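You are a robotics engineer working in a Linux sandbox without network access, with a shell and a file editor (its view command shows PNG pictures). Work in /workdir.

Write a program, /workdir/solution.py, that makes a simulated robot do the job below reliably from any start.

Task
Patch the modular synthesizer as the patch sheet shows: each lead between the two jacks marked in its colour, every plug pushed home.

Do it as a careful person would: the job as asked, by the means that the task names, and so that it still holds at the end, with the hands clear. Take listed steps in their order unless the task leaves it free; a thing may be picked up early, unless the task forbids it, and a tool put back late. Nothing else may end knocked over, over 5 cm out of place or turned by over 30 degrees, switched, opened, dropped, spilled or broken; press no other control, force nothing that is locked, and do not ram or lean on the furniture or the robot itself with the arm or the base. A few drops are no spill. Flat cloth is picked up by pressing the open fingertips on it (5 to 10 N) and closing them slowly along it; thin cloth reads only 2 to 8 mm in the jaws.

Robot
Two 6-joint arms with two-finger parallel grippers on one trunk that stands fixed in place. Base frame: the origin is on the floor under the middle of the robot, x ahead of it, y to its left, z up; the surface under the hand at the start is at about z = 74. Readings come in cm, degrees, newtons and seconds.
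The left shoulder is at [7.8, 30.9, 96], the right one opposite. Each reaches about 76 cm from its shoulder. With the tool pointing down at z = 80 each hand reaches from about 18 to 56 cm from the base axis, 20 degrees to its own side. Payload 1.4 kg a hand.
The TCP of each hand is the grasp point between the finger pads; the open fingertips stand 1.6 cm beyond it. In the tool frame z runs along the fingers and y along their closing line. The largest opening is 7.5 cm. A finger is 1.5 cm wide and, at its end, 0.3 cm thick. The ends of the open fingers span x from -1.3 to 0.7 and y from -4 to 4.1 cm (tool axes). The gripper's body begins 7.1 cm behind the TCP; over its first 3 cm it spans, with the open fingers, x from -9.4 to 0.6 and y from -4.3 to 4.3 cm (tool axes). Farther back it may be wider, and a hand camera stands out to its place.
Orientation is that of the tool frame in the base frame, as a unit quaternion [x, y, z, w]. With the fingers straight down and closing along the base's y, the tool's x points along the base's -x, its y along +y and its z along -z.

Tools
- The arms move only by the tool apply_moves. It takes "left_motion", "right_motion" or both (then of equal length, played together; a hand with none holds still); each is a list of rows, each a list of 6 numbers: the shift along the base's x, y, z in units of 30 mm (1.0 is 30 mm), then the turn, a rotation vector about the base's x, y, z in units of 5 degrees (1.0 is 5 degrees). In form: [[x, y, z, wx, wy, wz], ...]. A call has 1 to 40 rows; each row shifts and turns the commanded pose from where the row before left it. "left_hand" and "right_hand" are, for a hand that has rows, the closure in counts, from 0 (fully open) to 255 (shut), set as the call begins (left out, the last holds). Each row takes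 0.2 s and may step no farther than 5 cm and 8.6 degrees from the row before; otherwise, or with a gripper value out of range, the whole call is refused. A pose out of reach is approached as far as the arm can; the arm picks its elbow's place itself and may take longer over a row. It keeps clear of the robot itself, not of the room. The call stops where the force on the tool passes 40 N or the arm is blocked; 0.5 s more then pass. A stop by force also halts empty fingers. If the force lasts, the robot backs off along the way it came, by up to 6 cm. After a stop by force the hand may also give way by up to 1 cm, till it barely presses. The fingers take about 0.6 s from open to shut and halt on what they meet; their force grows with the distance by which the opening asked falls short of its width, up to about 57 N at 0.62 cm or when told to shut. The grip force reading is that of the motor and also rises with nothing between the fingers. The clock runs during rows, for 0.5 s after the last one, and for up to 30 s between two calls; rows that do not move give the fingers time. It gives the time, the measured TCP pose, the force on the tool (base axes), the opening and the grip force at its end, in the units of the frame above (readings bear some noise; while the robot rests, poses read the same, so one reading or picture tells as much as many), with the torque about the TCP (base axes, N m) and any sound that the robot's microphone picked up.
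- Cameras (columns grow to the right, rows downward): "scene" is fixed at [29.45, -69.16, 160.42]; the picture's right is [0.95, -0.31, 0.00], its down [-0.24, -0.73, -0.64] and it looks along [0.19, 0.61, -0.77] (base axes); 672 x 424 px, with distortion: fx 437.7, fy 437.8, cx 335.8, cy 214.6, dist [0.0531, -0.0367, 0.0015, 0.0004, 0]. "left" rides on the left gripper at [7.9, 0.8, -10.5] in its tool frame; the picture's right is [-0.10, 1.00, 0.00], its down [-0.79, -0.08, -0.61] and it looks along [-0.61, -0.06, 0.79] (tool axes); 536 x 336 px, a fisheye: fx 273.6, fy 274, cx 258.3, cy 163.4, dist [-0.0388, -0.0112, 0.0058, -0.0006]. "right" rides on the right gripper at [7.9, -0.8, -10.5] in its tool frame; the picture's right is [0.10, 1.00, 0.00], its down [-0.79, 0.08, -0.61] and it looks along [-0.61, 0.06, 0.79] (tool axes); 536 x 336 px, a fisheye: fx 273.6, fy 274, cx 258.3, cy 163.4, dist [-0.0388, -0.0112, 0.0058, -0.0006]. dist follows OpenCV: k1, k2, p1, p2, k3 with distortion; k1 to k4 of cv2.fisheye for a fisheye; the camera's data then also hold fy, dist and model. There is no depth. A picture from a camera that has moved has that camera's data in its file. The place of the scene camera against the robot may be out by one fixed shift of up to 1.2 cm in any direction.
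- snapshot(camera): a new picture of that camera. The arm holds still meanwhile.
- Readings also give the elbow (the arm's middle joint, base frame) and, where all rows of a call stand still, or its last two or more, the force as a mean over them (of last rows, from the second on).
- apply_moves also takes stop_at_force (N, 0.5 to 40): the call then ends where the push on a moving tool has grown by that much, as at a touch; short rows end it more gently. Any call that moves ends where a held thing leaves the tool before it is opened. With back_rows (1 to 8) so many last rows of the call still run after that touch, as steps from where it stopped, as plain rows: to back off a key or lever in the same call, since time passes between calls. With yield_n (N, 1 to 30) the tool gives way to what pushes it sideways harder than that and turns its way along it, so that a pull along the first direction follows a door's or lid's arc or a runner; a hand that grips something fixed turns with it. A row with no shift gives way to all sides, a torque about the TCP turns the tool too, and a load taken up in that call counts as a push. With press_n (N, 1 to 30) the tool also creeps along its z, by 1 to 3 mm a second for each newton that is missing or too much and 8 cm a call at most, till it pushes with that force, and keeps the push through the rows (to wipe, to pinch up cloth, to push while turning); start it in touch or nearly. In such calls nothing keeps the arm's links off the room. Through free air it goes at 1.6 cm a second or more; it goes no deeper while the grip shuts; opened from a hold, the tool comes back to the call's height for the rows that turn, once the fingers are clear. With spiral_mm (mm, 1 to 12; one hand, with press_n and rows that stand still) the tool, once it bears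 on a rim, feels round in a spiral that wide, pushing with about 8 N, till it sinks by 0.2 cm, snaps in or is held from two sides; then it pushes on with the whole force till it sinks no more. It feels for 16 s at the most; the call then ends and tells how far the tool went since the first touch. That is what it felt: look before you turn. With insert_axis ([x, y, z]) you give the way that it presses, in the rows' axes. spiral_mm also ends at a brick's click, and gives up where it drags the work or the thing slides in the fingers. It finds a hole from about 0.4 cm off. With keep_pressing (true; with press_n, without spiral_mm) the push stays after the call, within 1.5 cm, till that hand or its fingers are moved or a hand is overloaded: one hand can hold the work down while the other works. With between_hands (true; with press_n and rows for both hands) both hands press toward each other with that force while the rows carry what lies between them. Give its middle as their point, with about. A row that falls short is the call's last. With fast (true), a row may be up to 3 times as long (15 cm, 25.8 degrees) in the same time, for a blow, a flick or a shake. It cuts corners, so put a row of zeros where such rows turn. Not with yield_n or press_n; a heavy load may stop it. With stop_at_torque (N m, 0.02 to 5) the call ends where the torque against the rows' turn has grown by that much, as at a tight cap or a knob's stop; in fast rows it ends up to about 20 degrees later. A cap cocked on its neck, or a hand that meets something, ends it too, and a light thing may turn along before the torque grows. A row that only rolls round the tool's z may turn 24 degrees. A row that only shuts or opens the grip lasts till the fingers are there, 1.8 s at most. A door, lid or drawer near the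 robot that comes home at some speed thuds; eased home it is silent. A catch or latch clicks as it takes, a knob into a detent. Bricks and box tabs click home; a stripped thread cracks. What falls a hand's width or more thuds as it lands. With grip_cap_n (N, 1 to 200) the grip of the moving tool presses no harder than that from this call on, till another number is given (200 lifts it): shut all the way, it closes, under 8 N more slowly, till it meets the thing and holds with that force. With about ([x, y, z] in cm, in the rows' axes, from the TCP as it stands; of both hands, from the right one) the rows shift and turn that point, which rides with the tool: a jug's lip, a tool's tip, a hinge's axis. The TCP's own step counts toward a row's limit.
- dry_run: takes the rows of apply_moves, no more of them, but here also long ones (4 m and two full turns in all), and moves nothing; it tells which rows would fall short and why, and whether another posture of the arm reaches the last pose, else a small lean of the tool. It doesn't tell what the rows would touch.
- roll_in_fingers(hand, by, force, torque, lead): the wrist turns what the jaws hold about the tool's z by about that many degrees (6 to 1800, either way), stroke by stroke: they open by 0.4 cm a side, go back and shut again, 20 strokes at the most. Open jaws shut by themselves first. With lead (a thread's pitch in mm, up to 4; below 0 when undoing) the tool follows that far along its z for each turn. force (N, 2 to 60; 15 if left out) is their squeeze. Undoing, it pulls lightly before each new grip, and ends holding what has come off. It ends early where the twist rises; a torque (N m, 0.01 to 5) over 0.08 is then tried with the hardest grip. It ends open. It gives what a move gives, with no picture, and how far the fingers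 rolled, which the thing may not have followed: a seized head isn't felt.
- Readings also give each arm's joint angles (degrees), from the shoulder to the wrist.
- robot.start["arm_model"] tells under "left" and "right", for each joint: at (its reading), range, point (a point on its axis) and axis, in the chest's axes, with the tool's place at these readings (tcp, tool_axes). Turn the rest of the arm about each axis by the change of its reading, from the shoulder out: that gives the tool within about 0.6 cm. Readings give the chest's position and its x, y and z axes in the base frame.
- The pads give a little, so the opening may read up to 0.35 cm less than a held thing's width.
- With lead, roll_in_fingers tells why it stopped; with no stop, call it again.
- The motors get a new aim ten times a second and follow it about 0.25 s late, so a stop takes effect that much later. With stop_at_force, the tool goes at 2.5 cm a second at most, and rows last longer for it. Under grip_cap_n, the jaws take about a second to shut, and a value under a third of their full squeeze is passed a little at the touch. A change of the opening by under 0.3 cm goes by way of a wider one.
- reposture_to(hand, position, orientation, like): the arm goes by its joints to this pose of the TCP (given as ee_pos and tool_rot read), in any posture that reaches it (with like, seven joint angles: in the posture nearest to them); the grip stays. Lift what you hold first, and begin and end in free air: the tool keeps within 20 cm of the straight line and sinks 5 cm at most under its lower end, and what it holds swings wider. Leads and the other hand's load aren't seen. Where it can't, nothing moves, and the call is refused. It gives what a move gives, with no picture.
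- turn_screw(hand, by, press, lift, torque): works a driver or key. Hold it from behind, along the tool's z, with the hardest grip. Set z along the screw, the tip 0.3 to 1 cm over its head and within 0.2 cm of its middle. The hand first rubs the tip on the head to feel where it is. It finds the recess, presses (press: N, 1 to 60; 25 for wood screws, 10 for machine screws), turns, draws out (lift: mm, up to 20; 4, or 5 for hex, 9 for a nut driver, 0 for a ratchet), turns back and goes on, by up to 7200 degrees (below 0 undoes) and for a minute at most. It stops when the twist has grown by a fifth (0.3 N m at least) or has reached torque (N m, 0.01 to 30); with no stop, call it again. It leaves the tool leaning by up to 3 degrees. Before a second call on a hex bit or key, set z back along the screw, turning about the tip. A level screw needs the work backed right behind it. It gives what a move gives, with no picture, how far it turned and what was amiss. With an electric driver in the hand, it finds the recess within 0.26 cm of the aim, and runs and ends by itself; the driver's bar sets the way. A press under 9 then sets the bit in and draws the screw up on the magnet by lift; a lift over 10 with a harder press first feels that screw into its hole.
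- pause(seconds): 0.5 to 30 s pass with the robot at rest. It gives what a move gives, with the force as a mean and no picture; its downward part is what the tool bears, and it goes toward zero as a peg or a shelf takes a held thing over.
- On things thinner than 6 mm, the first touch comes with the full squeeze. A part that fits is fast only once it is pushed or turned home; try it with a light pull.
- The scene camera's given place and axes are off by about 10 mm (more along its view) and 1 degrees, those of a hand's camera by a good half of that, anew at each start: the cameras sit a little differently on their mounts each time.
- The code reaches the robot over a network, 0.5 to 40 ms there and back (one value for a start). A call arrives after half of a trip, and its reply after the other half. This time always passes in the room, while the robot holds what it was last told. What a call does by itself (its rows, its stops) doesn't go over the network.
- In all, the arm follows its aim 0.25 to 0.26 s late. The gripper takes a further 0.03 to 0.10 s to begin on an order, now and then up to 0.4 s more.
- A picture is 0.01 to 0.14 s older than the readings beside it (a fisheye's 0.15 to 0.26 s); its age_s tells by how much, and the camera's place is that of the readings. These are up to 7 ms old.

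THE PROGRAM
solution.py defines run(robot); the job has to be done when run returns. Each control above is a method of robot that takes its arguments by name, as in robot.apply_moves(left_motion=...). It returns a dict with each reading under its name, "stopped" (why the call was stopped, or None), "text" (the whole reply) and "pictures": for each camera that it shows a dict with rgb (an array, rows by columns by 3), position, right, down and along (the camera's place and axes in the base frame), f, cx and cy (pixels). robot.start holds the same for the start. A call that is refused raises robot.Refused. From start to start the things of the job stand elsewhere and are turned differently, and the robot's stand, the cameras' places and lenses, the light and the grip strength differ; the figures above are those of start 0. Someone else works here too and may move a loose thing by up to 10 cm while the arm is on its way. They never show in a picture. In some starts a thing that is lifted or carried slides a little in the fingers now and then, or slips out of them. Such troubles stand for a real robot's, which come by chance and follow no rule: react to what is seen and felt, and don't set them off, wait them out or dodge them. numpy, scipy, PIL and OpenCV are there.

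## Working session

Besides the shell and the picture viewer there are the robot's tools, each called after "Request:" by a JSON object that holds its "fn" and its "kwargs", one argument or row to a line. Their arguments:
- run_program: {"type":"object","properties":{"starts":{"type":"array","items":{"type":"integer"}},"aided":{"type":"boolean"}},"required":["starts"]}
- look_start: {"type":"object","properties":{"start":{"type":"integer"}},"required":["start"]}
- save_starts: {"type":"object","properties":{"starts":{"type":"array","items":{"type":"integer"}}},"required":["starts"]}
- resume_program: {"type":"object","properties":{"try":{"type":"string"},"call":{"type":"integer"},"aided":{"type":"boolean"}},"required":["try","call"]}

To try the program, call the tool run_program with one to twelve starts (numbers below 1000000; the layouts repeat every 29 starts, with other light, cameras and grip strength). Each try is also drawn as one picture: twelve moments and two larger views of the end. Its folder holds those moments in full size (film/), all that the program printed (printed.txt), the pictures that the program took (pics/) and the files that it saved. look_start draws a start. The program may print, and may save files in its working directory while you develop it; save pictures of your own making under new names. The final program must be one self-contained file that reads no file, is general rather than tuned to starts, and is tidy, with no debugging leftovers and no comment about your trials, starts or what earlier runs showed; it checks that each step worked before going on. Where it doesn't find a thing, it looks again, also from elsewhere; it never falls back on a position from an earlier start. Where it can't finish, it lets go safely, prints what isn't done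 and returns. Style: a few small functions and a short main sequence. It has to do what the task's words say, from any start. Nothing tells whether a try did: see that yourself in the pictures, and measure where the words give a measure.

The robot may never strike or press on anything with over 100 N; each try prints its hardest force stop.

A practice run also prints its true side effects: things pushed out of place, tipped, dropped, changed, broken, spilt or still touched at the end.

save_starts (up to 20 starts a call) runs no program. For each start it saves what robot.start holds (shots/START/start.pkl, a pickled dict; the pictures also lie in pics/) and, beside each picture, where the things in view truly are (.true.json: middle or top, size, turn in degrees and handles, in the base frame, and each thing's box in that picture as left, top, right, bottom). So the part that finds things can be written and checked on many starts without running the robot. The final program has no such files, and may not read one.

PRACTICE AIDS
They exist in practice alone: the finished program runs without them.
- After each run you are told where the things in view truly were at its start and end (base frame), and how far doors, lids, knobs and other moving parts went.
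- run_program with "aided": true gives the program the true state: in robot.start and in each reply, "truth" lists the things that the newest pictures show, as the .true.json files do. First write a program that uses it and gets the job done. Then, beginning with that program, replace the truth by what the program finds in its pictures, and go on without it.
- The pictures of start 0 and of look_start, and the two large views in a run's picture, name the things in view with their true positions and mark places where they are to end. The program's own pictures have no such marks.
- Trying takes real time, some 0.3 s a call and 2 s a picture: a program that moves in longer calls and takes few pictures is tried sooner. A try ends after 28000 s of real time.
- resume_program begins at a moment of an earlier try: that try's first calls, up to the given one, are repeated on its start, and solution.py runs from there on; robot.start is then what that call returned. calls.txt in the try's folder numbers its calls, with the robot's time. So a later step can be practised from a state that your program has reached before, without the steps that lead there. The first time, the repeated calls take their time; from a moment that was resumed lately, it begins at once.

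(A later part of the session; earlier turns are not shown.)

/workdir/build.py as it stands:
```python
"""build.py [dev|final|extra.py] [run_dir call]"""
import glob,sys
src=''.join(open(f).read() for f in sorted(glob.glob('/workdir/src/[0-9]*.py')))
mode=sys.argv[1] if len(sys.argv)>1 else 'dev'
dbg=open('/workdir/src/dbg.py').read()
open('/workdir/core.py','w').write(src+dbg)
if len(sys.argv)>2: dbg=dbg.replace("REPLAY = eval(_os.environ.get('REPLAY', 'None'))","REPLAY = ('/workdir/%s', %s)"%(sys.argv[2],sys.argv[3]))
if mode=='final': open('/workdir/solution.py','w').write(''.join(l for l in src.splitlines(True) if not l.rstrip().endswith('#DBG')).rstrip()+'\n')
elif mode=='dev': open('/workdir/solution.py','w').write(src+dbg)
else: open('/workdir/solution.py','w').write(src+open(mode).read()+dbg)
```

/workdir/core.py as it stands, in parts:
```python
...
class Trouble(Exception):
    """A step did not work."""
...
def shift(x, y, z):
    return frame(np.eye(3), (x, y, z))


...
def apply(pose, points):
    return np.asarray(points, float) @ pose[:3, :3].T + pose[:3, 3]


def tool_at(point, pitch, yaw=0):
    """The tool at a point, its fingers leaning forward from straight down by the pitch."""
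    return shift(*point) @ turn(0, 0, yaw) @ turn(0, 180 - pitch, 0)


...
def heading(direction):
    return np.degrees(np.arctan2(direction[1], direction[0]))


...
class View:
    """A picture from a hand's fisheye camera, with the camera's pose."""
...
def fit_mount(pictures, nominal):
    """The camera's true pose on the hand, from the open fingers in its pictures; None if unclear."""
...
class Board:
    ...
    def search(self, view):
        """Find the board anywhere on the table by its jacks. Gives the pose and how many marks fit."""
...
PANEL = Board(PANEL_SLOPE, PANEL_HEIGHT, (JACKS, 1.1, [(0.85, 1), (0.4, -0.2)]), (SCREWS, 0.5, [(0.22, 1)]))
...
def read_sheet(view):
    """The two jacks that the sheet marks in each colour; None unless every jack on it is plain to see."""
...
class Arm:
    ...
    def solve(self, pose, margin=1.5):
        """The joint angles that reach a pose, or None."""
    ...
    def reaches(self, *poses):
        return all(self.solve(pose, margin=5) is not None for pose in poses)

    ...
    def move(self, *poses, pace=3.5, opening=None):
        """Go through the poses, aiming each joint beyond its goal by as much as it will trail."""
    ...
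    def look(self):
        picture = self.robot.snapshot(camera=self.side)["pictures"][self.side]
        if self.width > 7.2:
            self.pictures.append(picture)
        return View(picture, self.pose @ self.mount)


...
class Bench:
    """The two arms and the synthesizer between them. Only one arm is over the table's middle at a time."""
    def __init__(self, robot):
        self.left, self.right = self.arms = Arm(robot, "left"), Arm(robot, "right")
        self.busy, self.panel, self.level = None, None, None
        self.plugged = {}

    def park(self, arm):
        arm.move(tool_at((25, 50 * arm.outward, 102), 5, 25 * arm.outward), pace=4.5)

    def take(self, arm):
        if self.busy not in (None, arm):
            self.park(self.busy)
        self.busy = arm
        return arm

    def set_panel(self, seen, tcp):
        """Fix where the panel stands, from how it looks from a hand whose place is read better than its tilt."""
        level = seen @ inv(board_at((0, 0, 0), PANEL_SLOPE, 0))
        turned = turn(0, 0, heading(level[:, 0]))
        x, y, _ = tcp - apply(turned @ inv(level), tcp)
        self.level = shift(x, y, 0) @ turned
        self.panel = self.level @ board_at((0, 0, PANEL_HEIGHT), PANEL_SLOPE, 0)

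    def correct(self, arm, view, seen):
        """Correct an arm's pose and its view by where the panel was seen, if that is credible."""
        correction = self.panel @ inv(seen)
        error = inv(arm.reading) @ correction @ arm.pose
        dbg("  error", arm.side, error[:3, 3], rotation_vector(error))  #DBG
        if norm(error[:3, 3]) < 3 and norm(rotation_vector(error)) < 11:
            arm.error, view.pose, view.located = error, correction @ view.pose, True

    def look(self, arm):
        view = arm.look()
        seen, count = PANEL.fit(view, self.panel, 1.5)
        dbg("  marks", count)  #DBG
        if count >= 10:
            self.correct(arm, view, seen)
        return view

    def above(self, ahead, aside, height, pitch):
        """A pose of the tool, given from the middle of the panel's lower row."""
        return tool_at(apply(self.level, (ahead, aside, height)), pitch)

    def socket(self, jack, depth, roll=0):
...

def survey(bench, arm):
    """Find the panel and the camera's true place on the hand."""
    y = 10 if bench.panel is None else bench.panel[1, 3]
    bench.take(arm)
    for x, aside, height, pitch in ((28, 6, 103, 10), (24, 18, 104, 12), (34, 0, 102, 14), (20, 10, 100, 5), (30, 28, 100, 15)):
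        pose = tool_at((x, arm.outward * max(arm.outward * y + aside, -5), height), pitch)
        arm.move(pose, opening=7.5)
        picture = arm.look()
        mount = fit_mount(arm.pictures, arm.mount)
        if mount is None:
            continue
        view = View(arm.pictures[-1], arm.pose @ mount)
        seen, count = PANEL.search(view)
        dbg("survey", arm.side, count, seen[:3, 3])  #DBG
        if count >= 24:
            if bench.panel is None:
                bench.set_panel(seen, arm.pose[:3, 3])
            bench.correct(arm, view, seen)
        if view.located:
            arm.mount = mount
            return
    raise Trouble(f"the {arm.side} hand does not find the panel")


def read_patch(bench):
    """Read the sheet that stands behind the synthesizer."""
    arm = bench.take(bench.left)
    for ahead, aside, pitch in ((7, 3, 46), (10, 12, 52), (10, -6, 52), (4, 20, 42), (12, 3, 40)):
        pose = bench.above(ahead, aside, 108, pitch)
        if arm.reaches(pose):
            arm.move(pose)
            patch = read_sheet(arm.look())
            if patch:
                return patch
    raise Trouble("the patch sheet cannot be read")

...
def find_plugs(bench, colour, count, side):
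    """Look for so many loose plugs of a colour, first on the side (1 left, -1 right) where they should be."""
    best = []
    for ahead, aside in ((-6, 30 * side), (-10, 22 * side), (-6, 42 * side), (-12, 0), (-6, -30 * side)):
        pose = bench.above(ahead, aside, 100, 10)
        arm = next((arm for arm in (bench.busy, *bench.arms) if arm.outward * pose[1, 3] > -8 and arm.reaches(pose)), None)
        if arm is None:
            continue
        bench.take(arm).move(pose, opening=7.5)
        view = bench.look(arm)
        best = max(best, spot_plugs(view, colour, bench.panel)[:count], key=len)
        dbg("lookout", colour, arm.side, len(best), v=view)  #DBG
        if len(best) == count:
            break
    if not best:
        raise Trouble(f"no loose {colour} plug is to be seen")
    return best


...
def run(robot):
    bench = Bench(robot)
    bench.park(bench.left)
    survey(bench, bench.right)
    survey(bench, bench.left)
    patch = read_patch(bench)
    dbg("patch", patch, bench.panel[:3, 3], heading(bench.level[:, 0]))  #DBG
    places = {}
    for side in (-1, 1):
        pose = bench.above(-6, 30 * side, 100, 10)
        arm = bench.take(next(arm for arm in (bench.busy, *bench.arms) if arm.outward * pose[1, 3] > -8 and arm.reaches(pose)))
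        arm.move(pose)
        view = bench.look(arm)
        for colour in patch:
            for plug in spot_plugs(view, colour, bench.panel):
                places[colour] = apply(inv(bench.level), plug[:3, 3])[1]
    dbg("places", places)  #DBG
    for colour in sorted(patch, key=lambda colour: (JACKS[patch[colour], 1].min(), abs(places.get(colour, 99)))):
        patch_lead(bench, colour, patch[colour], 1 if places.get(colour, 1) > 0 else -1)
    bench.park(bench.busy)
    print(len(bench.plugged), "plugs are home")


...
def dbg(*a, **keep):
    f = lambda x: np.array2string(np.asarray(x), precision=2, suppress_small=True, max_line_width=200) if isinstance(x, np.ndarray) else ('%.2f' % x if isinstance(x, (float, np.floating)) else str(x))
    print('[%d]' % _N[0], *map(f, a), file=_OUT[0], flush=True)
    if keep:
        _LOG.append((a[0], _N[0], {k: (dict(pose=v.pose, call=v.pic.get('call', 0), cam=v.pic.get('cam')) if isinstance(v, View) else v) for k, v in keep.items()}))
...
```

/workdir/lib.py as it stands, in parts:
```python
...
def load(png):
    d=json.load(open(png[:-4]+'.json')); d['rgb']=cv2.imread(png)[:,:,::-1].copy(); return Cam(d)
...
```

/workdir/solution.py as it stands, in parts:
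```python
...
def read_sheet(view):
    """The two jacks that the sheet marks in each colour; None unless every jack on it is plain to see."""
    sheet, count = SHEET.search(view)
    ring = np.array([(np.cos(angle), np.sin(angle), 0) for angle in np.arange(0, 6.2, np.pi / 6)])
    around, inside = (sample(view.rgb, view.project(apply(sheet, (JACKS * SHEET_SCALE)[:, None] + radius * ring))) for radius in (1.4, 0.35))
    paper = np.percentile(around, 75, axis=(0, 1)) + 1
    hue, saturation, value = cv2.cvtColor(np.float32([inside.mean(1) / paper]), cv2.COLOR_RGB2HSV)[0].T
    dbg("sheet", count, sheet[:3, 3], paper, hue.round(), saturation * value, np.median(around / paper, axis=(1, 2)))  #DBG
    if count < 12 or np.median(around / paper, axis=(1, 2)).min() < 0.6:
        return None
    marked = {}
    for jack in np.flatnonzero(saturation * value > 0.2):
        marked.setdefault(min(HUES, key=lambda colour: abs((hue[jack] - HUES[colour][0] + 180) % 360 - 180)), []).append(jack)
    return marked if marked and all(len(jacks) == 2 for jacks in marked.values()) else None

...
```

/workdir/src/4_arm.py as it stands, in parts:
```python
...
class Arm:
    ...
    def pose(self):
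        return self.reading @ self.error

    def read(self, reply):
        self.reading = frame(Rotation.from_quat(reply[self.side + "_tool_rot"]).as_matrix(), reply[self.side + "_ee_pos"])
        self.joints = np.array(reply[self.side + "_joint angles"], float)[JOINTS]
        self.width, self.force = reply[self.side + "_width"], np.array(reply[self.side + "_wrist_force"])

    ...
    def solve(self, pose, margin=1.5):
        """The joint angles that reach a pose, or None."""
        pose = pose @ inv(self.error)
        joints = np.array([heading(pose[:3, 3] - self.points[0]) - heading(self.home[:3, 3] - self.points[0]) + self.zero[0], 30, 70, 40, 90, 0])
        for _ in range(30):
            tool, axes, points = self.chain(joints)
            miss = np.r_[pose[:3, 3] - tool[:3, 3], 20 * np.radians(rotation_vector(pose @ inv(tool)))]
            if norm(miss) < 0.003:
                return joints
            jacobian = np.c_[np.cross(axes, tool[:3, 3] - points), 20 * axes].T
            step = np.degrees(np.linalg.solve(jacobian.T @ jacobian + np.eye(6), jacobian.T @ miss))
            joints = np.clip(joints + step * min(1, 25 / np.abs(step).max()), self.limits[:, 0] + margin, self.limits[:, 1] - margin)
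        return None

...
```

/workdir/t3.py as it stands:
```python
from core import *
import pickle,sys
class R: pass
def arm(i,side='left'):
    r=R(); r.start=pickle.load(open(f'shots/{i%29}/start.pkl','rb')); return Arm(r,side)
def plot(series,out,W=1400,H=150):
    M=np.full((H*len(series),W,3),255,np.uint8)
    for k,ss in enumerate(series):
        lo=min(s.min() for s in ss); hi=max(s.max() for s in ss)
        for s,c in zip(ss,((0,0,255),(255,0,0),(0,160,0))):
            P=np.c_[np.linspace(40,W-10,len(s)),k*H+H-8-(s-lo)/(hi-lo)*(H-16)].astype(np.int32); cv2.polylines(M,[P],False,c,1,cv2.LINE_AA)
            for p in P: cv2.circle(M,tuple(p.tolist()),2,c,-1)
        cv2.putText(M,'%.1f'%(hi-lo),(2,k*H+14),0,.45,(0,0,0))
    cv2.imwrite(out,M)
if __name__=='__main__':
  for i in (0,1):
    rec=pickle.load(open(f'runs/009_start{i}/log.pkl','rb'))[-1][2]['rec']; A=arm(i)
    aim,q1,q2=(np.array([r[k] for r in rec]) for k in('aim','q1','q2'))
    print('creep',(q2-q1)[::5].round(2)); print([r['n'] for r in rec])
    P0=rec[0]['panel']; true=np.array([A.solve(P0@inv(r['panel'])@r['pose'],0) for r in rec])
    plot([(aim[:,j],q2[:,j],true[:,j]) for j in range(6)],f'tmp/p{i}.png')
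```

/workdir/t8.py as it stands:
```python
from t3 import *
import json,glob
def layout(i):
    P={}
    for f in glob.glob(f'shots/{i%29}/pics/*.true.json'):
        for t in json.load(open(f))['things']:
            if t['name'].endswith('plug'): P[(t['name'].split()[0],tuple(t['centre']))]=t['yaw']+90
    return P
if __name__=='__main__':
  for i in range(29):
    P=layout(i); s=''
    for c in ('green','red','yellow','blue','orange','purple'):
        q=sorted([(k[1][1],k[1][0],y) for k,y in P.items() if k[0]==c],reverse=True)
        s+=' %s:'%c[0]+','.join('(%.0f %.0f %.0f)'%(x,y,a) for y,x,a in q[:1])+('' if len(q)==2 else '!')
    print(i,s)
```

Request:
{"fn": "run_program", "kwargs": {
  "starts": [0,1,3],
  "aided": true
}}

```text
start 0: the program crashed; ended at 2 s after 1 calls; force stops 0; side effects: none; picture: runs/015_start0/film.png
truly, at the start (base frame, cm): red patch lead middle [36.5, 34.0, 75.2]; red plug middle [51.1, 36.1, 75.6], turned -90.0 degrees; red plug middle [51.1, 31.9, 75.6], turned -90.0 degrees; blue patch lead middle [34.8, -25.9, 75.2]; blue plug middle [49.3, -23.3, 75.6], turned -88.0 degrees; blue plug middle [49.5, -27.5, 75.6], turned -88.0 degrees; yellow patch lead middle [36.5, 25.6, 75.2]; yellow plug middle [51.1, 27.7, 75.6], turned -90.0 degrees; green patch lead middle [36.5, 42.4, 75.2]; green plug middle [51.1, 44.5, 75.6], turned -90.0 degrees; green plug middle [51.1, 40.3, 75.6], turned -90.0 degrees; purple patch lead middle [35.5, -42.7, 75.2]; purple plug middle [50.0, -40.0, 75.6], turned -88.0 degrees; purple plug middle [50.1, -44.2, 75.6], turned -88.0 degrees; orange patch lead middle [35.1, -34.3, 75.2]; orange plug middle [49.6, -31.7, 75.6], turned -88.0 degrees
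truly, at the end (base frame, cm): red patch lead middle [36.5, 34.0, 75.2]; red plug middle [51.1, 36.1, 75.6], turned -90.0 degrees; red plug middle [51.1, 31.9, 75.6], turned -90.0 degrees; blue patch lead middle [34.8, -25.9, 75.2]; blue plug middle [49.3, -23.3, 75.6], turned -88.0 degrees; blue plug middle [49.5, -27.5, 75.6], turned -88.0 degrees; yellow patch lead middle [36.5, 25.6, 75.2]; yellow plug middle [51.1, 27.7, 75.6], turned -90.0 degrees; green patch lead middle [36.5, 42.4, 75.2]; green plug middle [51.1, 44.5, 75.6], turned -90.0 degrees; green plug middle [51.1, 40.3, 75.6], turned -90.0 degrees; purple patch lead middle [35.5, -42.7, 75.2]; purple plug middle [50.0, -40.0, 75.6], turned -88.0 degrees; purple plug middle [50.1, -44.2, 75.6], turned -88.0 degrees; orange patch lead middle [35.1, -34.3, 75.2]; orange plug middle [49.6, -31.7, 75.6], turned -88.0 degrees
real time 3 s, cpu 1 s
Traceback (most recent call last):
  File "solution.py", line 838, in run
    try: _run(_Rec(robot))
         ~~~~^^^^^^^^^^^^^
  File "solution.py", line 769, in run
    survey(bench, bench.right)
    ~~~~~~^^^^^^^^^^^^^^^^^^^^
  File "solution.py", line 579, in survey
    arm.move(pose, opening=7.5)
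    ~~~~~~~~^^^^^^^^^^^^^^^^^^^
  File "solution.py", line 472, in move
    raise Trouble(f"the {self.side} arm cannot reach {pose[:3, 3].round()}")
<run_path>.Trouble: the right arm cannot reach [ 28.   4. 103.]

start 1: the program crashed; ended at 2 s after 1 calls; force stops 0; side effects: none; picture: runs/015_start1/film.png
truly, at the start (base frame, cm): red patch lead middle [36.9, 54.9, 75.2]; red plug middle [51.6, 56.1, 75.6], turned -93.0 degrees; red plug middle [51.3, 51.9, 75.6], turned -93.0 degrees; blue patch lead middle [38.4, -5.4, 75.2]; blue plug middle [53.0, -3.6, 75.6], turned -91.0 degrees; blue plug middle [52.9, -7.8, 75.6], turned -91.0 degrees; yellow patch lead middle [36.4, 46.5, 75.2]; yellow plug middle [51.1, 47.7, 75.6], turned -93.0 degrees; yellow plug middle [50.8, 43.6, 75.6], turned -93.0 degrees; green patch lead middle [37.3, 63.3, 75.2]; green plug middle [52.0, 64.5, 75.6], turned -93.0 degrees; green plug middle [51.8, 60.3, 75.6], turned -93.0 degrees; purple patch lead middle [38.0, -22.2, 75.2]; purple plug middle [52.7, -20.4, 75.6], turned -91.0 degrees; purple plug middle [52.6, -24.6, 75.6], turned -91.0 degrees; orange patch lead middle [38.2, -13.8, 75.2]
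truly, at the end (base frame, cm): red patch lead middle [36.9, 54.9, 75.2]; red plug middle [51.6, 56.1, 75.6], turned -93.0 degrees; red plug middle [51.3, 51.9, 75.6], turned -93.0 degrees; blue patch lead middle [38.4, -5.4, 75.2]; blue plug middle [53.0, -3.6, 75.6], turned -91.0 degrees; blue plug middle [52.9, -7.8, 75.6], turned -91.0 degrees; yellow patch lead middle [36.4, 46.5, 75.2]; yellow plug middle [51.1, 47.7, 75.6], turned -93.0 degrees; yellow plug middle [50.8, 43.6, 75.6], turned -93.0 degrees; green patch lead middle [37.3, 63.3, 75.2]; green plug middle [52.0, 64.5, 75.6], turned -93.0 degrees; green plug middle [51.8, 60.3, 75.6], turned -93.0 degrees; purple patch lead middle [38.0, -22.2, 75.2]; purple plug middle [52.7, -20.4, 75.6], turned -91.0 degrees; purple plug middle [52.6, -24.6, 75.6], turned -91.0 degrees; orange patch lead middle [38.2, -13.8, 75.2]
real time 3 s, cpu 1 s
Traceback (most recent call last):
  File "solution.py", line 838, in run
    try: _run(_Rec(robot))
         ~~~~^^^^^^^^^^^^^
  File "solution.py", line 769, in run
    survey(bench, bench.right)
    ~~~~~~^^^^^^^^^^^^^^^^^^^^
  File "solution.py", line 579, in survey
    arm.move(pose, opening=7.5)
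    ~~~~~~~~^^^^^^^^^^^^^^^^^^^
  File "solution.py", line 472, in move
    raise Trouble(f"the {self.side} arm cannot reach {pose[:3, 3].round()}")
<run_path>.Trouble: the right arm cannot reach [ 28.   4. 103.]

start 3: the program crashed; ended at 2 s after 1 calls; force stops 0; side effects: none; picture: runs/015_start3/film.png
truly, at the start (base frame, cm): red patch lead middle [26.5, 59.0, 75.2]; red plug middle [41.1, 61.1, 75.6], turned -90.0 degrees; red plug middle [41.1, 56.9, 75.6], turned -90.0 degrees; blue patch lead middle [27.9, -4.2, 75.2]; blue plug middle [41.9, 0.5, 75.6], turned -80.0 degrees; blue plug middle [42.6, -3.7, 75.6], turned -80.0 degrees; yellow patch lead middle [26.5, 50.6, 75.2]; yellow plug middle [41.1, 52.7, 75.6], turned -90.0 degrees; yellow plug middle [41.1, 48.5, 75.6], turned -90.0 degrees; green patch lead middle [26.5, 67.4, 75.2]; green plug middle [41.1, 69.5, 75.6], turned -90.0 degrees; green plug middle [41.1, 65.3, 75.6], turned -90.0 degrees; purple patch lead middle [30.9, -20.7, 75.2]; purple plug middle [44.9, -16.1, 75.6], turned -80.0 degrees; purple plug middle [45.6, -20.2, 75.6], turned -80.0 degrees; orange patch lead middle [29.4, -12.5, 75.2]
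truly, at the end (base frame, cm): red patch lead middle [26.5, 59.0, 75.2]; red plug middle [41.1, 61.1, 75.6], turned -90.0 degrees; red plug middle [41.1, 56.9, 75.6], turned -90.0 degrees; blue patch lead middle [27.9, -4.2, 75.2]; blue plug middle [41.9, 0.5, 75.6], turned -80.0 degrees; blue plug middle [42.6, -3.7, 75.6], turned -80.0 degrees; yellow patch lead middle [26.5, 50.6, 75.2]; yellow plug middle [41.1, 52.7, 75.6], turned -90.0 degrees; yellow plug middle [41.1, 48.5, 75.6], turned -90.0 degrees; green patch lead middle [26.5, 67.4, 75.2]; green plug middle [41.1, 69.5, 75.6], turned -90.0 degrees; green plug middle [41.1, 65.3, 75.6], turned -90.0 degrees; purple patch lead middle [30.9, -20.7, 75.2]; purple plug middle [44.9, -16.1, 75.6], turned -80.0 degrees; purple plug middle [45.6, -20.2, 75.6], turned -80.0 degrees; orange patch lead middle [29.4, -12.5, 75.2]
real time 3 s, cpu 1 s
Traceback (most recent call last):
  File "solution.py", line 838, in run
    try: _run(_Rec(robot))
         ~~~~^^^^^^^^^^^^^
  File "solution.py", line 769, in run
    survey(bench, bench.right)
    ~~~~~~^^^^^^^^^^^^^^^^^^^^
  File "solution.py", line 579, in survey
    arm.move(pose, opening=7.5)
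    ~~~~~~~~^^^^^^^^^^^^^^^^^^^
  File "solution.py", line 472, in move
    raise Trouble(f"the {self.side} arm cannot reach {pose[:3, 3].round()}")
<run_path>.Trouble: the right arm cannot reach [ 28.   4. 103.]
```

```bash
cd /workdir; python3 - <<'EOF'
from t8 import *
A=arm(0)
for z in (97,100,103):
  print('z',z,'  y=',list(range(70,-31,-10)))
  for x in (20,26,32,38,44):
    print(x,[next((p for p in range(0,50,5) if A.reaches(tool_at((x,y,z),p))),'-') for y in range(70,-31,-10)])
print('sheet'); 
for x in (40,48,56): print(x,[next((p for p in range(30,70,5) if A.reaches(tool_at((x,y,108),p))),'-') for y in range(40,-11,-10)])
print(A.solve(tool_at((25,50,102),5,25)))
EOF
```

```text
z 97   y= [70, 60, 50, 40, 30, 20, 10, 0, -10, -20, -30]
20 [10, 0, 0, 0, 0, 0, 0, '-', '-', '-', '-']
26 [15, 0, 0, 0, 0, 0, 0, '-', '-', '-', '-']
32 [20, 5, 0, 0, 0, 0, 0, 5, '-', '-', '-']
38 [30, 10, 0, 0, 0, 0, 0, 10, '-', '-', '-']
44 [40, 20, 10, 5, 5, 5, 10, 20, 40, '-', '-']
z 100   y= [70, 60, 50, 40, 30, 20, 10, 0, -10, -20, -30]
20 [25, 0, 0, 0, 5, 0, 0, '-', '-', '-', '-']
26 [25, 5, 0, 0, 0, 0, 0, '-', '-', '-', '-']
32 [30, 10, 5, 0, 0, 0, 5, 10, '-', '-', '-']
38 [35, 20, 10, 5, 5, 5, 10, 20, '-', '-', '-']
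44 [45, 25, 15, 10, 10, 10, 15, 25, 45, '-', '-']
z 103   y= [70, 60, 50, 40, 30, 20, 10, 0, -10, -20, -30]
20 [45, 15, 10, 15, 15, 15, '-', '-', '-', '-', '-']
26 [40, 15, 10, 10, 10, 10, 10, '-', '-', '-', '-']
32 [40, 20, 10, 10, 5, 10, 10, 20, '-', '-', '-']
38 [40, 25, 15, 10, 10, 10, 15, 25, '-', '-', '-']
44 ['-', 30, 20, 15, 15, 15, 20, 30, '-', '-', '-']
sheet
40 [30, 30, 30, 30, 35, '-']
48 [30, 30, 30, 35, 45, 65]
56 [40, 35, 40, 45, 55, '-']
[-44.47201982   6.14094444  88.35935413  80.78027664  88.33643683
 -19.38110216]
```

```bash
cd /workdir; python3 - <<'EOF'
p='/workdir/src/4_arm.py'; s=open(p).read()
a=s.index("        joints = np.array([heading("); b=s.index("\n",a)
s=s[:a]+"        joints = np.array([heading(pose[:3, 3] - self.points[0]) * self.axes[0, 2], 30, 70, 40, 90, 0])"+s[b:]
open(p,'w').write(s)
EOF
python3 build.py dev; python3 - <<'EOF'
from t8 import *
A=arm(0); B=arm(0,'right'); print(A.axes[0],B.axes[0],A.zero,B.zero)
for z in (97,100,103):
  print('z',z,'  y=',list(range(70,-31,-10)))
  for x in (20,26,32,38,44):
    print(x,[next((p for p in range(0,50,5) if A.reaches(tool_at((x,y,z),p))),'-') for y in range(70,-31,-10)])
print([next((p for p in range(0,50,5) if B.reaches(tool_at((26,-y,100),p))),'-') for y in range(70,-31,-10)])
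print('sheet'); 
for x in (40,48,56): print(x,[next((p for p in range(30,70,5) if A.reaches(tool_at((x,y,108),p))),'-') for y in range(40,-11,-10)])
EOF
```

```text
[ 0.  0. -1.] [0. 0. 1.] [-25.85   6.67  88.72  84.72  90.03 -25.3 ] [-40.49   3.71  91.68  83.92  90.48 -39.9 ]
z 97   y= [70, 60, 50, 40, 30, 20, 10, 0, -10, -20, -30]
20 [10, 0, 0, 0, 0, 0, 0, 0, 10, '-', '-']
26 [15, 0, 0, 0, 0, 0, 0, 0, 15, '-', '-']
32 [20, 5, 0, 0, 0, 0, 0, 5, 20, '-', '-']
38 [30, 10, 0, 0, 0, 0, 0, 10, 30, '-', '-']
44 [40, 20, 10, 5, 5, 5, 10, 20, 40, '-', '-']
z 100   y= [70, 60, 50, 40, 30, 20, 10, 0, -10, -20, -30]
20 [25, 0, 0, 0, 5, 0, 0, 0, 25, '-', '-']
26 [25, 5, 0, 0, 0, 0, 0, 5, 25, '-', '-']
32 [30, 10, 5, 0, 0, 0, 5, 10, 30, '-', '-']
38 [35, 20, 10, 5, 5, 5, 10, 20, 35, '-', '-']
44 [45, 25, 15, 10, 10, 10, 15, 25, 45, '-', '-']
z 103   y= [70, 60, 50, 40, 30, 20, 10, 0, -10, -20, -30]
20 [45, 15, 10, 15, 15, 15, 10, 15, 45, '-', '-']
26 [40, 15, 10, 10, 10, 10, 10, 15, 40, '-', '-']
32 [40, 20, 10, 10, 5, 10, 10, 20, 40, '-', '-']
38 [40, 25, 15, 10, 10, 10, 15, 25, 40, '-', '-']
44 ['-', 30, 20, 15, 15, 15, 20, 30, '-', '-', '-']
[25, 5, 0, 0, 0, 0, 0, 5, 25, '-', '-']
sheet
40 [30, 30, 30, 30, 35, 55]
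48 [30, 30, 30, 35, 45, 65]
56 [40, 35, 40, 45, 55, '-']
```

```bash
cd /workdir; python3 - <<'EOF'
p='/workdir/src/5_bench.py'; s=open(p).read()
s=s.replace('''    def above(self, ahead, aside, height, pitch):
        """A pose of the tool, given from the middle of the panel's lower row."""
        return tool_at(apply(self.level, (ahead, aside, height)), pitch)
''','''    def look_at(self, ahead, aside):
        """Look down at a place on the table, given from the middle of the panel's lower row, with a hand that can."""
        for pitch, arm in product((10, 15, 20, 25, 30), (self.busy, *self.arms)):
            pose = tool_at(apply(self.level, (ahead - 23 * np.tan(np.radians(pitch + 18)), aside, 99)), pitch)
            if arm.reaches(pose):
                self.take(arm).move(pose, opening=7.5)
                return self.look(arm)
        raise Trouble("no hand can look there")
''')
a=s.index('def survey')
s=s[:a]+'''def survey(bench, arm):
    """Find the camera's true place on a hand, and the panel from there."""
    middle = 12 if bench.panel is None else bench.panel[1, 3]
    for x, aside, pitch in ((28, 0, 10), (22, 14, 5), (33, 4, 15), (20, 6, 5), (30, 26, 10), (26, 36, 10)):
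        y = arm.outward * (max(arm.outward * middle, -2) + aside)
        bench.take(arm).move(tool_at((x, y, 99), pitch), opening=7.5)
        arm.look()
        mount = fit_mount(arm.pictures, arm.mount)
        if mount is None:
            continue
        view = View(arm.pictures[-1], arm.pose @ mount)
        seen, count = PANEL.search(view)
        dbg("survey", arm.side, count, seen[:3, 3])  #DBG
        if count >= 22:
            if bench.panel is None:
                bench.set_panel(seen, arm.pose[:3, 3])
            bench.correct(arm, view, seen)
        if view.located:
            arm.mount = mount
            return
    raise Trouble(f"the {arm.side} hand does not find the panel")


def read_patch(bench):
    """Read the sheet that stands behind the synthesizer."""
    arm = bench.take(bench.left)
    for ahead, aside, pitch in ((7, 3, 48), (5, 10, 52), (10, 14, 55), (8, -6, 55), (3, 20, 42), (12, 6, 42)):
        pose = tool_at(apply(bench.level, (ahead, aside, 107)), pitch)
        if arm.reaches(pose):
            arm.move(pose)
            patch = read_sheet(arm.look())
            if patch:
                return patch
    raise Trouble("the patch sheet cannot be read")
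'''
s=s.replace("self.busy, self.panel, self.level = None, None, None","self.busy, self.panel, self.level = self.right, None, None").replace("if self.busy not in (None, arm):","if arm is not self.busy:").replace("(25, 50 * arm.outward, 102)","(25, 52 * arm.outward, 100)")
open(p,'w').write(s)
p='/workdir/src/6_job.py'; s=open(p).read()
a=s.index("    for ahead, aside in ((-6, 30 * side)"); b=s.index("        best = max(best")
s=s[:a]+'''    for ahead, aside in ((6, 31 * side), (0, 22 * side), (12, 40 * side), (-10, 0), (6, -31 * side)):
        view = bench.look_at(ahead, aside)
'''+s[b:].replace('dbg("lookout", colour, arm.side,','dbg("lookout", colour, bench.busy.side,')
a=s.index("    bench.park(bench.left)"); b=s.index("        for colour in patch:")
s=s[:a]+'''    survey(bench, bench.left)
    patch = read_patch(bench)
    dbg("patch", patch, bench.panel[:3, 3], heading(bench.level[:, 0]))  #DBG
    survey(bench, bench.right)
    places = {}
    for side in (-1, 1):
        view = bench.look_at(6, 31 * side)
'''+s[b:]
open(p,'w').write(s)
EOF
python3 build.py dev; python3 - <<'EOF'
from t8 import *
import core
for i in range(0,29,2):
    r=R(); r.start=pickle.load(open(f'shots/{i}/start.pkl','rb')); print(i,r.start['left_ee_pos'],r.start['right_ee_pos'],r.start['chest position'])
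b=Bench(r)
for arm_ in b.arms:
  print(arm_.solve(tool_at((25, 52 * arm_.outward, 100), 5, 25 * arm_.outward)))
  for middle in (-7,12,27):
    if arm_ is b.left and middle!=12: continue
    print([arm_.solve(tool_at((x,arm_.outward * (max(arm_.outward * middle, -2) + aside),99),pitch),3) is not None for x, aside, pitch in ((28, 0, 10), (22, 14, 5), (33, 4, 15), (20, 6, 5), (30, 26, 10), (26, 36, 10))])
for x,y in ((48,-6),(33,26),(43,21),(39,27),(44,11)):
    b.level=shift(x,y,0)
    print([next(((pitch,a.side) for pitch,a in product((10,15,20,25,30),b.arms) if a.reaches(tool_at(apply(b.level, (ahead - 23 * np.tan(np.radians(pitch + 18)), aside, 99)), pitch))),None) for ahead,aside in ((6,31),(6,-31),(0,22),(0,-22),(12,40),(12,-40),(-10,0))])
    print([b.left.reaches(tool_at(apply(b.level, (ahead, aside, 107)), pitch)) for ahead, aside, pitch in ((7, 3, 48), (5, 10, 52), (10, 14, 55), (8, -6, 55), (3, 20, 42), (12, 6, 42))])
EOF
```

```text
0 [28.59, 43.02, 101.86] [23.53, -48.87, 101.98] [-0.0, -0.0, 96.02]
2 [27.98, 18.26, 101.95] [29.37, -41.71, 101.67] [-0.01, -0.0, 95.99]
4 [24.9, 47.49, 101.8] [27.55, -44.8, 101.69] [0.01, -0.01, 96.0]
6 [27.64, 28.43, 101.91] [39.66, -30.11, 88.38] [0.0, -0.01, 95.98]
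8 [31.37, 23.84, 102.05] [39.69, -30.13, 88.34] [0.01, 0.0, 96.0]
10 [30.64, 30.21, 101.7] [21.97, -50.51, 102.1] [-0.02, 0.01, 96.02]
12 [20.73, 50.96, 101.58] [30.2, -40.11, 101.9] [-0.01, 0.01, 96.0]
14 [26.95, 45.49, 101.7] [25.73, -46.78, 101.62] [-0.02, -0.0, 96.0]
16 [27.38, 18.95, 101.99] [39.71, -30.03, 88.41] [0.0, -0.01, 96.01]
18 [30.39, 25.09, 101.95] [39.63, -30.07, 88.4] [0.0, 0.01, 95.99]
20 [29.4, 26.28, 101.94] [29.92, -40.12, 101.61] [0.0, -0.0, 95.98]
22 [17.49, 52.86, 101.67] [39.31, -29.8, 88.47] [0.01, -0.02, 96.0]
24 [30.27, 25.33, 101.94] [29.13, -41.9, 101.65] [0.01, 0.02, 96.0]
26 [28.47, 17.2, 101.96] [27.29, -44.87, 101.9] [-0.01, 0.01, 96.0]
28 [27.21, 28.86, 101.94] [39.79, -30.22, 88.39] [-0.01, 0.01, 95.99]
[-46.99447534   8.81266851  89.83370032  76.71584425  88.13350953
 -21.91885   ]
[True, True, True, True, True, True]
[-47.00834637   8.85217312  89.78284572  76.72966333  88.1320323
 -21.93658918]
[True, True, True, True, True, True]
[True, True, True, True, True, True]
[True, True, True, True, True, True]
[(10, 'left'), (10, 'right'), (10, 'left'), (10, 'right'), (10, 'left'), (15, 'right'), (10, 'right')]
[False, True, True, False, True, False]
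[(10, 'left'), (10, 'left'), (10, 'left'), (10, 'left'), (15, 'left'), (10, 'right'), None]
[True, True, True, True, True, True]
[(10, 'left'), (10, 'right'), (10, 'left'), (10, 'left'), (20, 'left'), (10, 'right'), (10, 'left')]
[True, True, True, True, True, True]
[(10, 'left'), (10, 'right'), (10, 'left'), (10, 'left'), (20, 'left'), (10, 'right'), (10, 'left')]
[True, True, True, True, True, True]
[(10, 'left'), (10, 'right'), (10, 'left'), (10, 'right'), (15, 'left'), (10, 'right'), (10, 'left')]
[True, True, True, True, True, True]
```

```bash
cd /workdir; python3 - <<'EOF'
p='/workdir/src/5_bench.py'; s=open(p).read()
s=s.replace('''        raise Trouble("no hand can look there")
''','''        return None
''')
open(p,'w').write(s)
p='/workdir/src/6_job.py'; s=open(p).read()
s=s.replace("(-10, 0), (6, -31 * side)):\n        view = bench.look_at(ahead, aside)\n","(-4, 0), (6, -31 * side)):\n        view = bench.look_at(ahead, aside)\n        if view is None:\n            continue\n")
open(p,'w').write(s)
EOF
python3 build.py dev; python3 -m pyflakes solution.py 2>&1 | head
```

```text
python3.13: No module named pyflakes
```

Request:
{"fn": "run_program", "kwargs": {
  "starts": [0,1],
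  "aided": true
}}

```text
start 0: the program crashed; ended at 599 s after 411 calls; force stops 1, the hardest at 42 N; side effects: sy orange b is still touched; picture: runs/016_start0/film.png
truly, at the start (base frame, cm): red patch lead middle [36.5, 34.0, 75.2]; red plug middle [51.1, 36.1, 75.6], turned -90.0 degrees; red plug middle [51.1, 31.9, 75.6], turned -90.0 degrees; blue patch lead middle [34.8, -25.9, 75.2]; blue plug middle [49.3, -23.3, 75.6], turned -88.0 degrees; blue plug middle [49.5, -27.5, 75.6], turned -88.0 degrees; yellow patch lead middle [36.5, 25.6, 75.2]; yellow plug middle [51.1, 27.7, 75.6], turned -90.0 degrees; green patch lead middle [36.5, 42.4, 75.2]; green plug middle [51.1, 44.5, 75.6], turned -90.0 degrees; green plug middle [51.1, 40.3, 75.6], turned -90.0 degrees; purple patch lead middle [35.5, -42.7, 75.2]; purple plug middle [50.0, -40.0, 75.6], turned -88.0 degrees; purple plug middle [50.1, -44.2, 75.6], turned -88.0 degrees; orange patch lead middle [35.1, -34.3, 75.2]; orange plug middle [49.6, -31.7, 75.6], turned -88.0 degrees
truly, at the end (base frame, cm): red patch lead middle [35.6, 23.7, 80.1]; red plug middle [49.6, 36.2, 75.6], turned 136.0 degrees; red plug middle [43.5, 16.9, 84.9], turned -78.0 degrees; blue patch lead middle [35.1, -26.1, 75.2]; blue plug middle [49.4, -23.3, 75.6], turned -88.0 degrees; blue plug middle [49.9, -27.5, 75.6], turned -87.0 degrees; yellow patch lead middle [30.3, 11.1, 78.6]; yellow plug middle [29.9, -3.8, 74.7], turned -161.0 degrees; yellow plug middle [41.0, 8.0, 80.8], turned -97.0 degrees; green patch lead middle [36.5, 42.4, 75.2]; green plug middle [51.1, 44.5, 75.6], turned -90.0 degrees; green plug middle [51.1, 40.3, 75.6], turned -91.0 degrees; purple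 patch lead middle [30.4, -13.9, 78.2]; purple plug middle [39.6, -12.2, 80.7], turned -100.0 degrees; purple plug middle [34.9, 0.3, 74.7], turned -32.0 degrees; orange patch lead middle [29.4, -12.2, 90.4]
e it cannot be taken
solution.py:158: RuntimeWarning: invalid value encountered in divide
  return np.c_[tangents[:, 1], -tangents[:, 0]] / norm(tangents, axis=1, keepdims=True)
real time 1847 s, cpu 62 s
Traceback (most recent call last):
  File "solution.py", line 835, in run
    try: _run(_Rec(robot))
         ~~~~^^^^^^^^^^^^^
  File "solution.py", line 781, in run
    patch_lead(bench, colour, patch[colour], 1 if places.get(colour, 1) > 0 else -1)
    ~~~~~~~~~~^^^^^^^^^^^^^^^^^^^^^^^^^^^^^^^^^^^^^^^^^^^^^^^^^^^^^^^^^^^^^^^^^^^^^^
  File "solution.py", line 756, in patch_lead
    push_home(bench, arm, colour, jack, roll, insert(bench, arm, colour, jack, roll, held))
                                              ~~~~~~^^^^^^^^^^^^^^^^^^^^^^^^^^^^^^^^^^^^^^
  File "solution.py", line 706, in insert
    held = watch_plug(bench, arm, colour, held)
  File "solution.py", line 690, in watch_plug
    plug, share = fit_plug(view, colour, arm.pose @ held, np.array([0.3, 0.05, 0.3, 1, 8, 1]), 0.5, range(-12, 13, 4))
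                  ~~~~~~~~^^^^^^^^^^^^^^^^^^^^^^^^^^^^^^^^^^^^^^^^^^^^^^^^^^^^^^^^^^^^^^^^^^^^^^^^^^^^^^^^^^^^^^^^^^^^
  File "solution.py", line 375, in fit_plug
    plug, misfit = adjust(plug, lambda pose: np.r_[
                   ~~~~~~^^^^^^^^^^^^^^^^^^^^^^^^^^
  File "solution.py", line 165, in adjust
    fit = least_squares(lambda change: misfit(moved(change)), np.zeros(6), loss="cauchy", f_scale=scale,
ValueError: Residuals are not finite in the initial point.

start 1: the program crashed; ended at 172 s after 101 calls; force stops 0; side effects: sy purple a is still touched; picture: runs/016_start1/film.png
truly, at the start (base frame, cm): red patch lead middle [36.9, 54.9, 75.2]; red plug middle [51.6, 56.1, 75.6], turned -93.0 degrees; red plug middle [51.3, 51.9, 75.6], turned -93.0 degrees; blue patch lead middle [38.4, -5.4, 75.2]; blue plug middle [53.0, -3.6, 75.6], turned -91.0 degrees; blue plug middle [52.9, -7.8, 75.6], turned -91.0 degrees; yellow patch lead middle [36.4, 46.5, 75.2]; yellow plug middle [51.1, 47.7, 75.6], turned -93.0 degrees; yellow plug middle [50.8, 43.6, 75.6], turned -93.0 degrees; green patch lead middle [37.3, 63.3, 75.2]; green plug middle [52.0, 64.5, 75.6], turned -93.0 degrees; green plug middle [51.8, 60.3, 75.6], turned -93.0 degrees; purple patch lead middle [38.0, -22.2, 75.2]; purple plug middle [52.7, -20.4, 75.6], turned -91.0 degrees; purple plug middle [52.6, -24.6, 75.6], turned -91.0 degrees; orange patch lead middle [38.2, -13.8, 75.2]
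truly, at the end (base frame, cm): red patch lead middle [36.9, 54.9, 75.2]; red plug middle [51.6, 56.1, 75.6], turned -93.0 degrees; red plug middle [51.3, 51.9, 75.6], turned -93.0 degrees; blue patch lead middle [38.4, -5.4, 75.2]; blue plug middle [53.0, -3.6, 75.6], turned -91.0 degrees; blue plug middle [52.9, -7.8, 75.6], turned -91.0 degrees; yellow patch lead middle [30.2, 33.6, 78.3]; yellow plug middle [43.4, 44.4, 75.6], turned -62.0 degrees; yellow plug middle [40.8, 27.9, 80.7], turned -105.0 degrees; green patch lead middle [37.3, 63.3, 75.2]; green plug middle [52.0, 64.5, 75.6], turned -93.0 degrees; green plug middle [51.8, 60.3, 75.6], turned -93.0 degrees; purple patch lead middle [30.2, -2.9, 84.9]; purple plug middle [33.3, 6.9, 92.3], turned -100.0 degrees; purple plug middle [44.8, -17.7, 75.8], turned -170.0 degrees; orange patch lead middle [38.2, -13.7, 75.2]
g is not where it was
solution.py:158: RuntimeWarning: invalid value encountered in divide
  return np.c_[tangents[:, 1], -tangents[:, 0]] / norm(tangents, axis=1, keepdims=True)
real time 410 s, cpu 20 s
Traceback (most recent call last):
  File "solution.py", line 835, in run
    try: _run(_Rec(robot))
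         ~~~~^^^^^^^^^^^^^
  File "solution.py", line 781, in run
    patch_lead(bench, colour, patch[colour], 1 if places.get(colour, 1) > 0 else -1)
    ~~~~~~~~~~^^^^^^^^^^^^^^^^^^^^^^^^^^^^^^^^^^^^^^^^^^^^^^^^^^^^^^^^^^^^^^^^^^^^^^
  File "solution.py", line 756, in patch_lead
    push_home(bench, arm, colour, jack, roll, insert(bench, arm, colour, jack, roll, held))
                                              ~~~~~~^^^^^^^^^^^^^^^^^^^^^^^^^^^^^^^^^^^^^^
  File "solution.py", line 706, in insert
    held = watch_plug(bench, arm, colour, held)
  File "solution.py", line 690, in watch_plug
    plug, share = fit_plug(view, colour, arm.pose @ held, np.array([0.3, 0.05, 0.3, 1, 8, 1]), 0.5, range(-12, 13, 4))
                  ~~~~~~~~^^^^^^^^^^^^^^^^^^^^^^^^^^^^^^^^^^^^^^^^^^^^^^^^^^^^^^^^^^^^^^^^^^^^^^^^^^^^^^^^^^^^^^^^^^^^
  File "solution.py", line 375, in fit_plug
    plug, misfit = adjust(plug, lambda pose: np.r_[
                   ~~~~~~^^^^^^^^^^^^^^^^^^^^^^^^^^
  File "solution.py", line 165, in adjust
    fit = least_squares(lambda change: misfit(moved(change)), np.zeros(6), loss="cauchy", f_scale=scale,
ValueError: Residuals are not finite in the initial point.
```

```bash
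cd /workdir
grep -v -E "  move|  marks|  error|spot|^\[[0-9]+\] (tip|held|plug|push) " runs/016_start0/dbg.txt | cut -c1-200 | sed -n 1,90p
```

```text
[3] mount [-0.09 -0.58 -0.23] [-0.27 -0.11 -0.04] [0.82 0.92]
[3] survey left 33 [42.11  0.45 80.66]
[5] sheet 22 [80.16 -6.83 84.19] [256.   253.11 234.47] [ 17.  18.  51.  21.  51. 280. 281.  18.   3. 224.   3. 127. 128. 224.  26.  24.] [0.05 0.05 0.66 0.05 0.67 0.39 0.37 0.05 0.61 0.51 0.6  0.34 0
[5] patch {'yellow': [np.int64(2), np.int64(4)], 'purple': [np.int64(5), np.int64(6)], 'red': [np.int64(8), np.int64(10)], 'blue': [np.int64(9), np.int64(13)], 'green': [np.int64(11), np.int64(12)], '
[8] mount [-0.23 -0.52  0.47] [ 0.4  -0.07  0.08] [0.9  0.85]
[8] survey right 33 [41.02  2.67 80.44]
[13] places {'purple': np.float64(-42.539363319518415), 'blue': np.float64(-29.531699340989874), 'orange': np.float64(-38.03025723893154), 'yellow': np.float64(23.098992147466298), 'red': np.float64(3
[15] lookout yellow left 2
[15] plan [(20, 'left', np.int64(2), -10, 0), (90, 'left', np.int64(4), -10, -10)]
[44]   !! apply_moves None ['heard: snap']
[47] HOME yellow 2
[49] lookout yellow left 1
[49] plan [(10, 'left', np.int64(4), 0, -10), (19, 'right', np.int64(4), 5, 5)]
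[73] TROUBLE the yellow plug did not stay in its jack
[77] lookout yellow left 1
[77] plan [(9, 'right', np.int64(4), 0, 5)]
[80] TROUBLE the yellow plug is not where it was
[85] lookout yellow left 1
[85] plan [(9, 'right', np.int64(4), 0, 5)]
[88] TROUBLE the yellow plug is not where it was
[93] lookout yellow left 1
[93] plan [(9, 'right', np.int64(4), 0, 5)]
[96] TROUBLE the yellow plug is not where it was
[100] lookout purple right 2
[100] plan [(0, 'right', np.int64(6), 0, 0), (60, 'right', np.int64(5), 0, 0)]
[132]   !! apply_moves None ['heard: snap']
[135] HOME purple 6
[137] lookout purple right 1
[137] plan [(0, 'right', np.int64(5), 0, 0)]
[171] TROUBLE the purple plug did not stay in its jack
[175] lookout purple right 1
[175] plan [(0, 'right', np.int64(5), 0, 0)]
[180]   !! apply_moves stopped in row 9 (right hand): the force on the tool passed its limit at 42 N (the readings are from after the stop); the commanded pose is now the measured one ['stops so far: 
[180] TROUBLE the right arm was held up
[181]   !! apply_moves None ['stops so far: 1, the hardest at 42 N']
[182]   !! apply_moves None ['stops so far: 1, the hardest at 42 N']
[183]   !! apply_moves None ['stops so far: 1, the hardest at 42 N']
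[184] lookout purple right 1
[184] plan [(10, 'right', np.int64(5), -5, 0)]
[185]   !! apply_moves None ['stops so far: 1, the hardest at 42 N']
[186] TROUBLE the purple plug is not where it was
[187]   !! apply_moves None ['stops so far: 1, the hardest at 42 N']
[188]   !! apply_moves None ['stops so far: 1, the hardest at 42 N']
[189]   !! apply_moves None ['stops so far: 1, the hardest at 42 N']
[190] lookout purple right 1
[190] plan [(10, 'right', np.int64(5), -5, 0)]
[191]   !! apply_moves None ['stops so far: 1, the hardest at 42 N']
[192] TROUBLE the purple plug is not where it was
[193]   !! apply_moves None ['stops so far: 1, the hardest at 42 N']
[194]   !! apply_moves None ['stops so far: 1, the hardest at 42 N']
[195]   !! apply_moves None ['stops so far: 1, the hardest at 42 N']
[196] lookout blue right 2
[196] plan [(10, 'right', np.int64(13), 0, 10), (95, 'right', np.int64(9), 0, 35)]
[197]   !! apply_moves None ['stops so far: 1, the hardest at 42 N']
[199]   !! apply_moves None ['stops so far: 1, the hardest at 42 N']
[201]   !! apply_moves None ['stops so far: 1, the hardest at 42 N']
[202] TROUBLE the blue plug is not where it was
[203]   !! apply_moves None ['stops so far: 1, the hardest at 42 N']
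[204]   !! apply_moves None ['stops so far: 1, the hardest at 42 N']
[205]   !! apply_moves None ['stops so far: 1, the hardest at 42 N']
[206] lookout blue right 2
[206] plan [(10, 'right', np.int64(13), 0, 10), (95, 'right', np.int64(9), 0, 35)]
[207]   !! apply_moves None ['stops so far: 1, the hardest at 42 N']
[209]   !! apply_moves None ['stops so far: 1, the hardest at 42 N']
[211]   !! apply_moves None ['stops so far: 1, the hardest at 42 N']
[212] TROUBLE the blue plug is not where it was
[213]   !! apply_moves None ['stops so far: 1, the hardest at 42 N']
[214]   !! apply_moves None ['stops so far: 1, the hardest at 42 N']
[215]   !! apply_moves None ['stops so far: 1, the hardest at 42 N']
[216] lookout blue right 2
[216] plan [(10, 'right', np.int64(13), 0, 10), (95, 'right', np.int64(9), 0, 35)]
[217]   !! apply_moves None ['stops so far: 1, the hardest at 42 N']
[219]   !! apply_moves None ['stops so far: 1, the hardest at 42 N']
[221]   !! apply_moves None ['stops so far: 1, the hardest at 42 N']
[222] TROUBLE the blue plug is not where it was
[223]   !! apply_moves None ['stops so far: 1, the hardest at 42 N']
[224]   !! apply_moves None ['stops so far: 1, the hardest at 42 N']
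[225]   !! apply_moves None ['stops so far: 1, the hardest at 42 N']
[226] lookout blue right 2
[226] plan [(10, 'right', np.int64(13), 0, 10), (95, 'right', np.int64(9), 0, 35)]
[227]   !! apply_moves None ['stops so far: 1, the hardest at 42 N']
[229]   !! apply_moves None ['stops so far: 1, the hardest at 42 N']
[231]   !! apply_moves None ['stops so far: 1, the hardest at 42 N']
[232] TROUBLE the blue plug is not where it was
[233]   !! apply_moves None ['stops so far: 1, the hardest at 42 N']
[234]   !! apply_moves None ['stops so far: 1, the hardest at 42 N']
[235]   !! apply_moves None ['stops so far: 1, the hardest at 42 N']
[236] lookout blue right 2
[236] plan [(10, 'right', np.int64(13), 0, 10), (95, 'right', np.int64(9), 0, 35)]
[237]   !! apply_moves None ['stops so far: 1, the hardest at 42 N']
```

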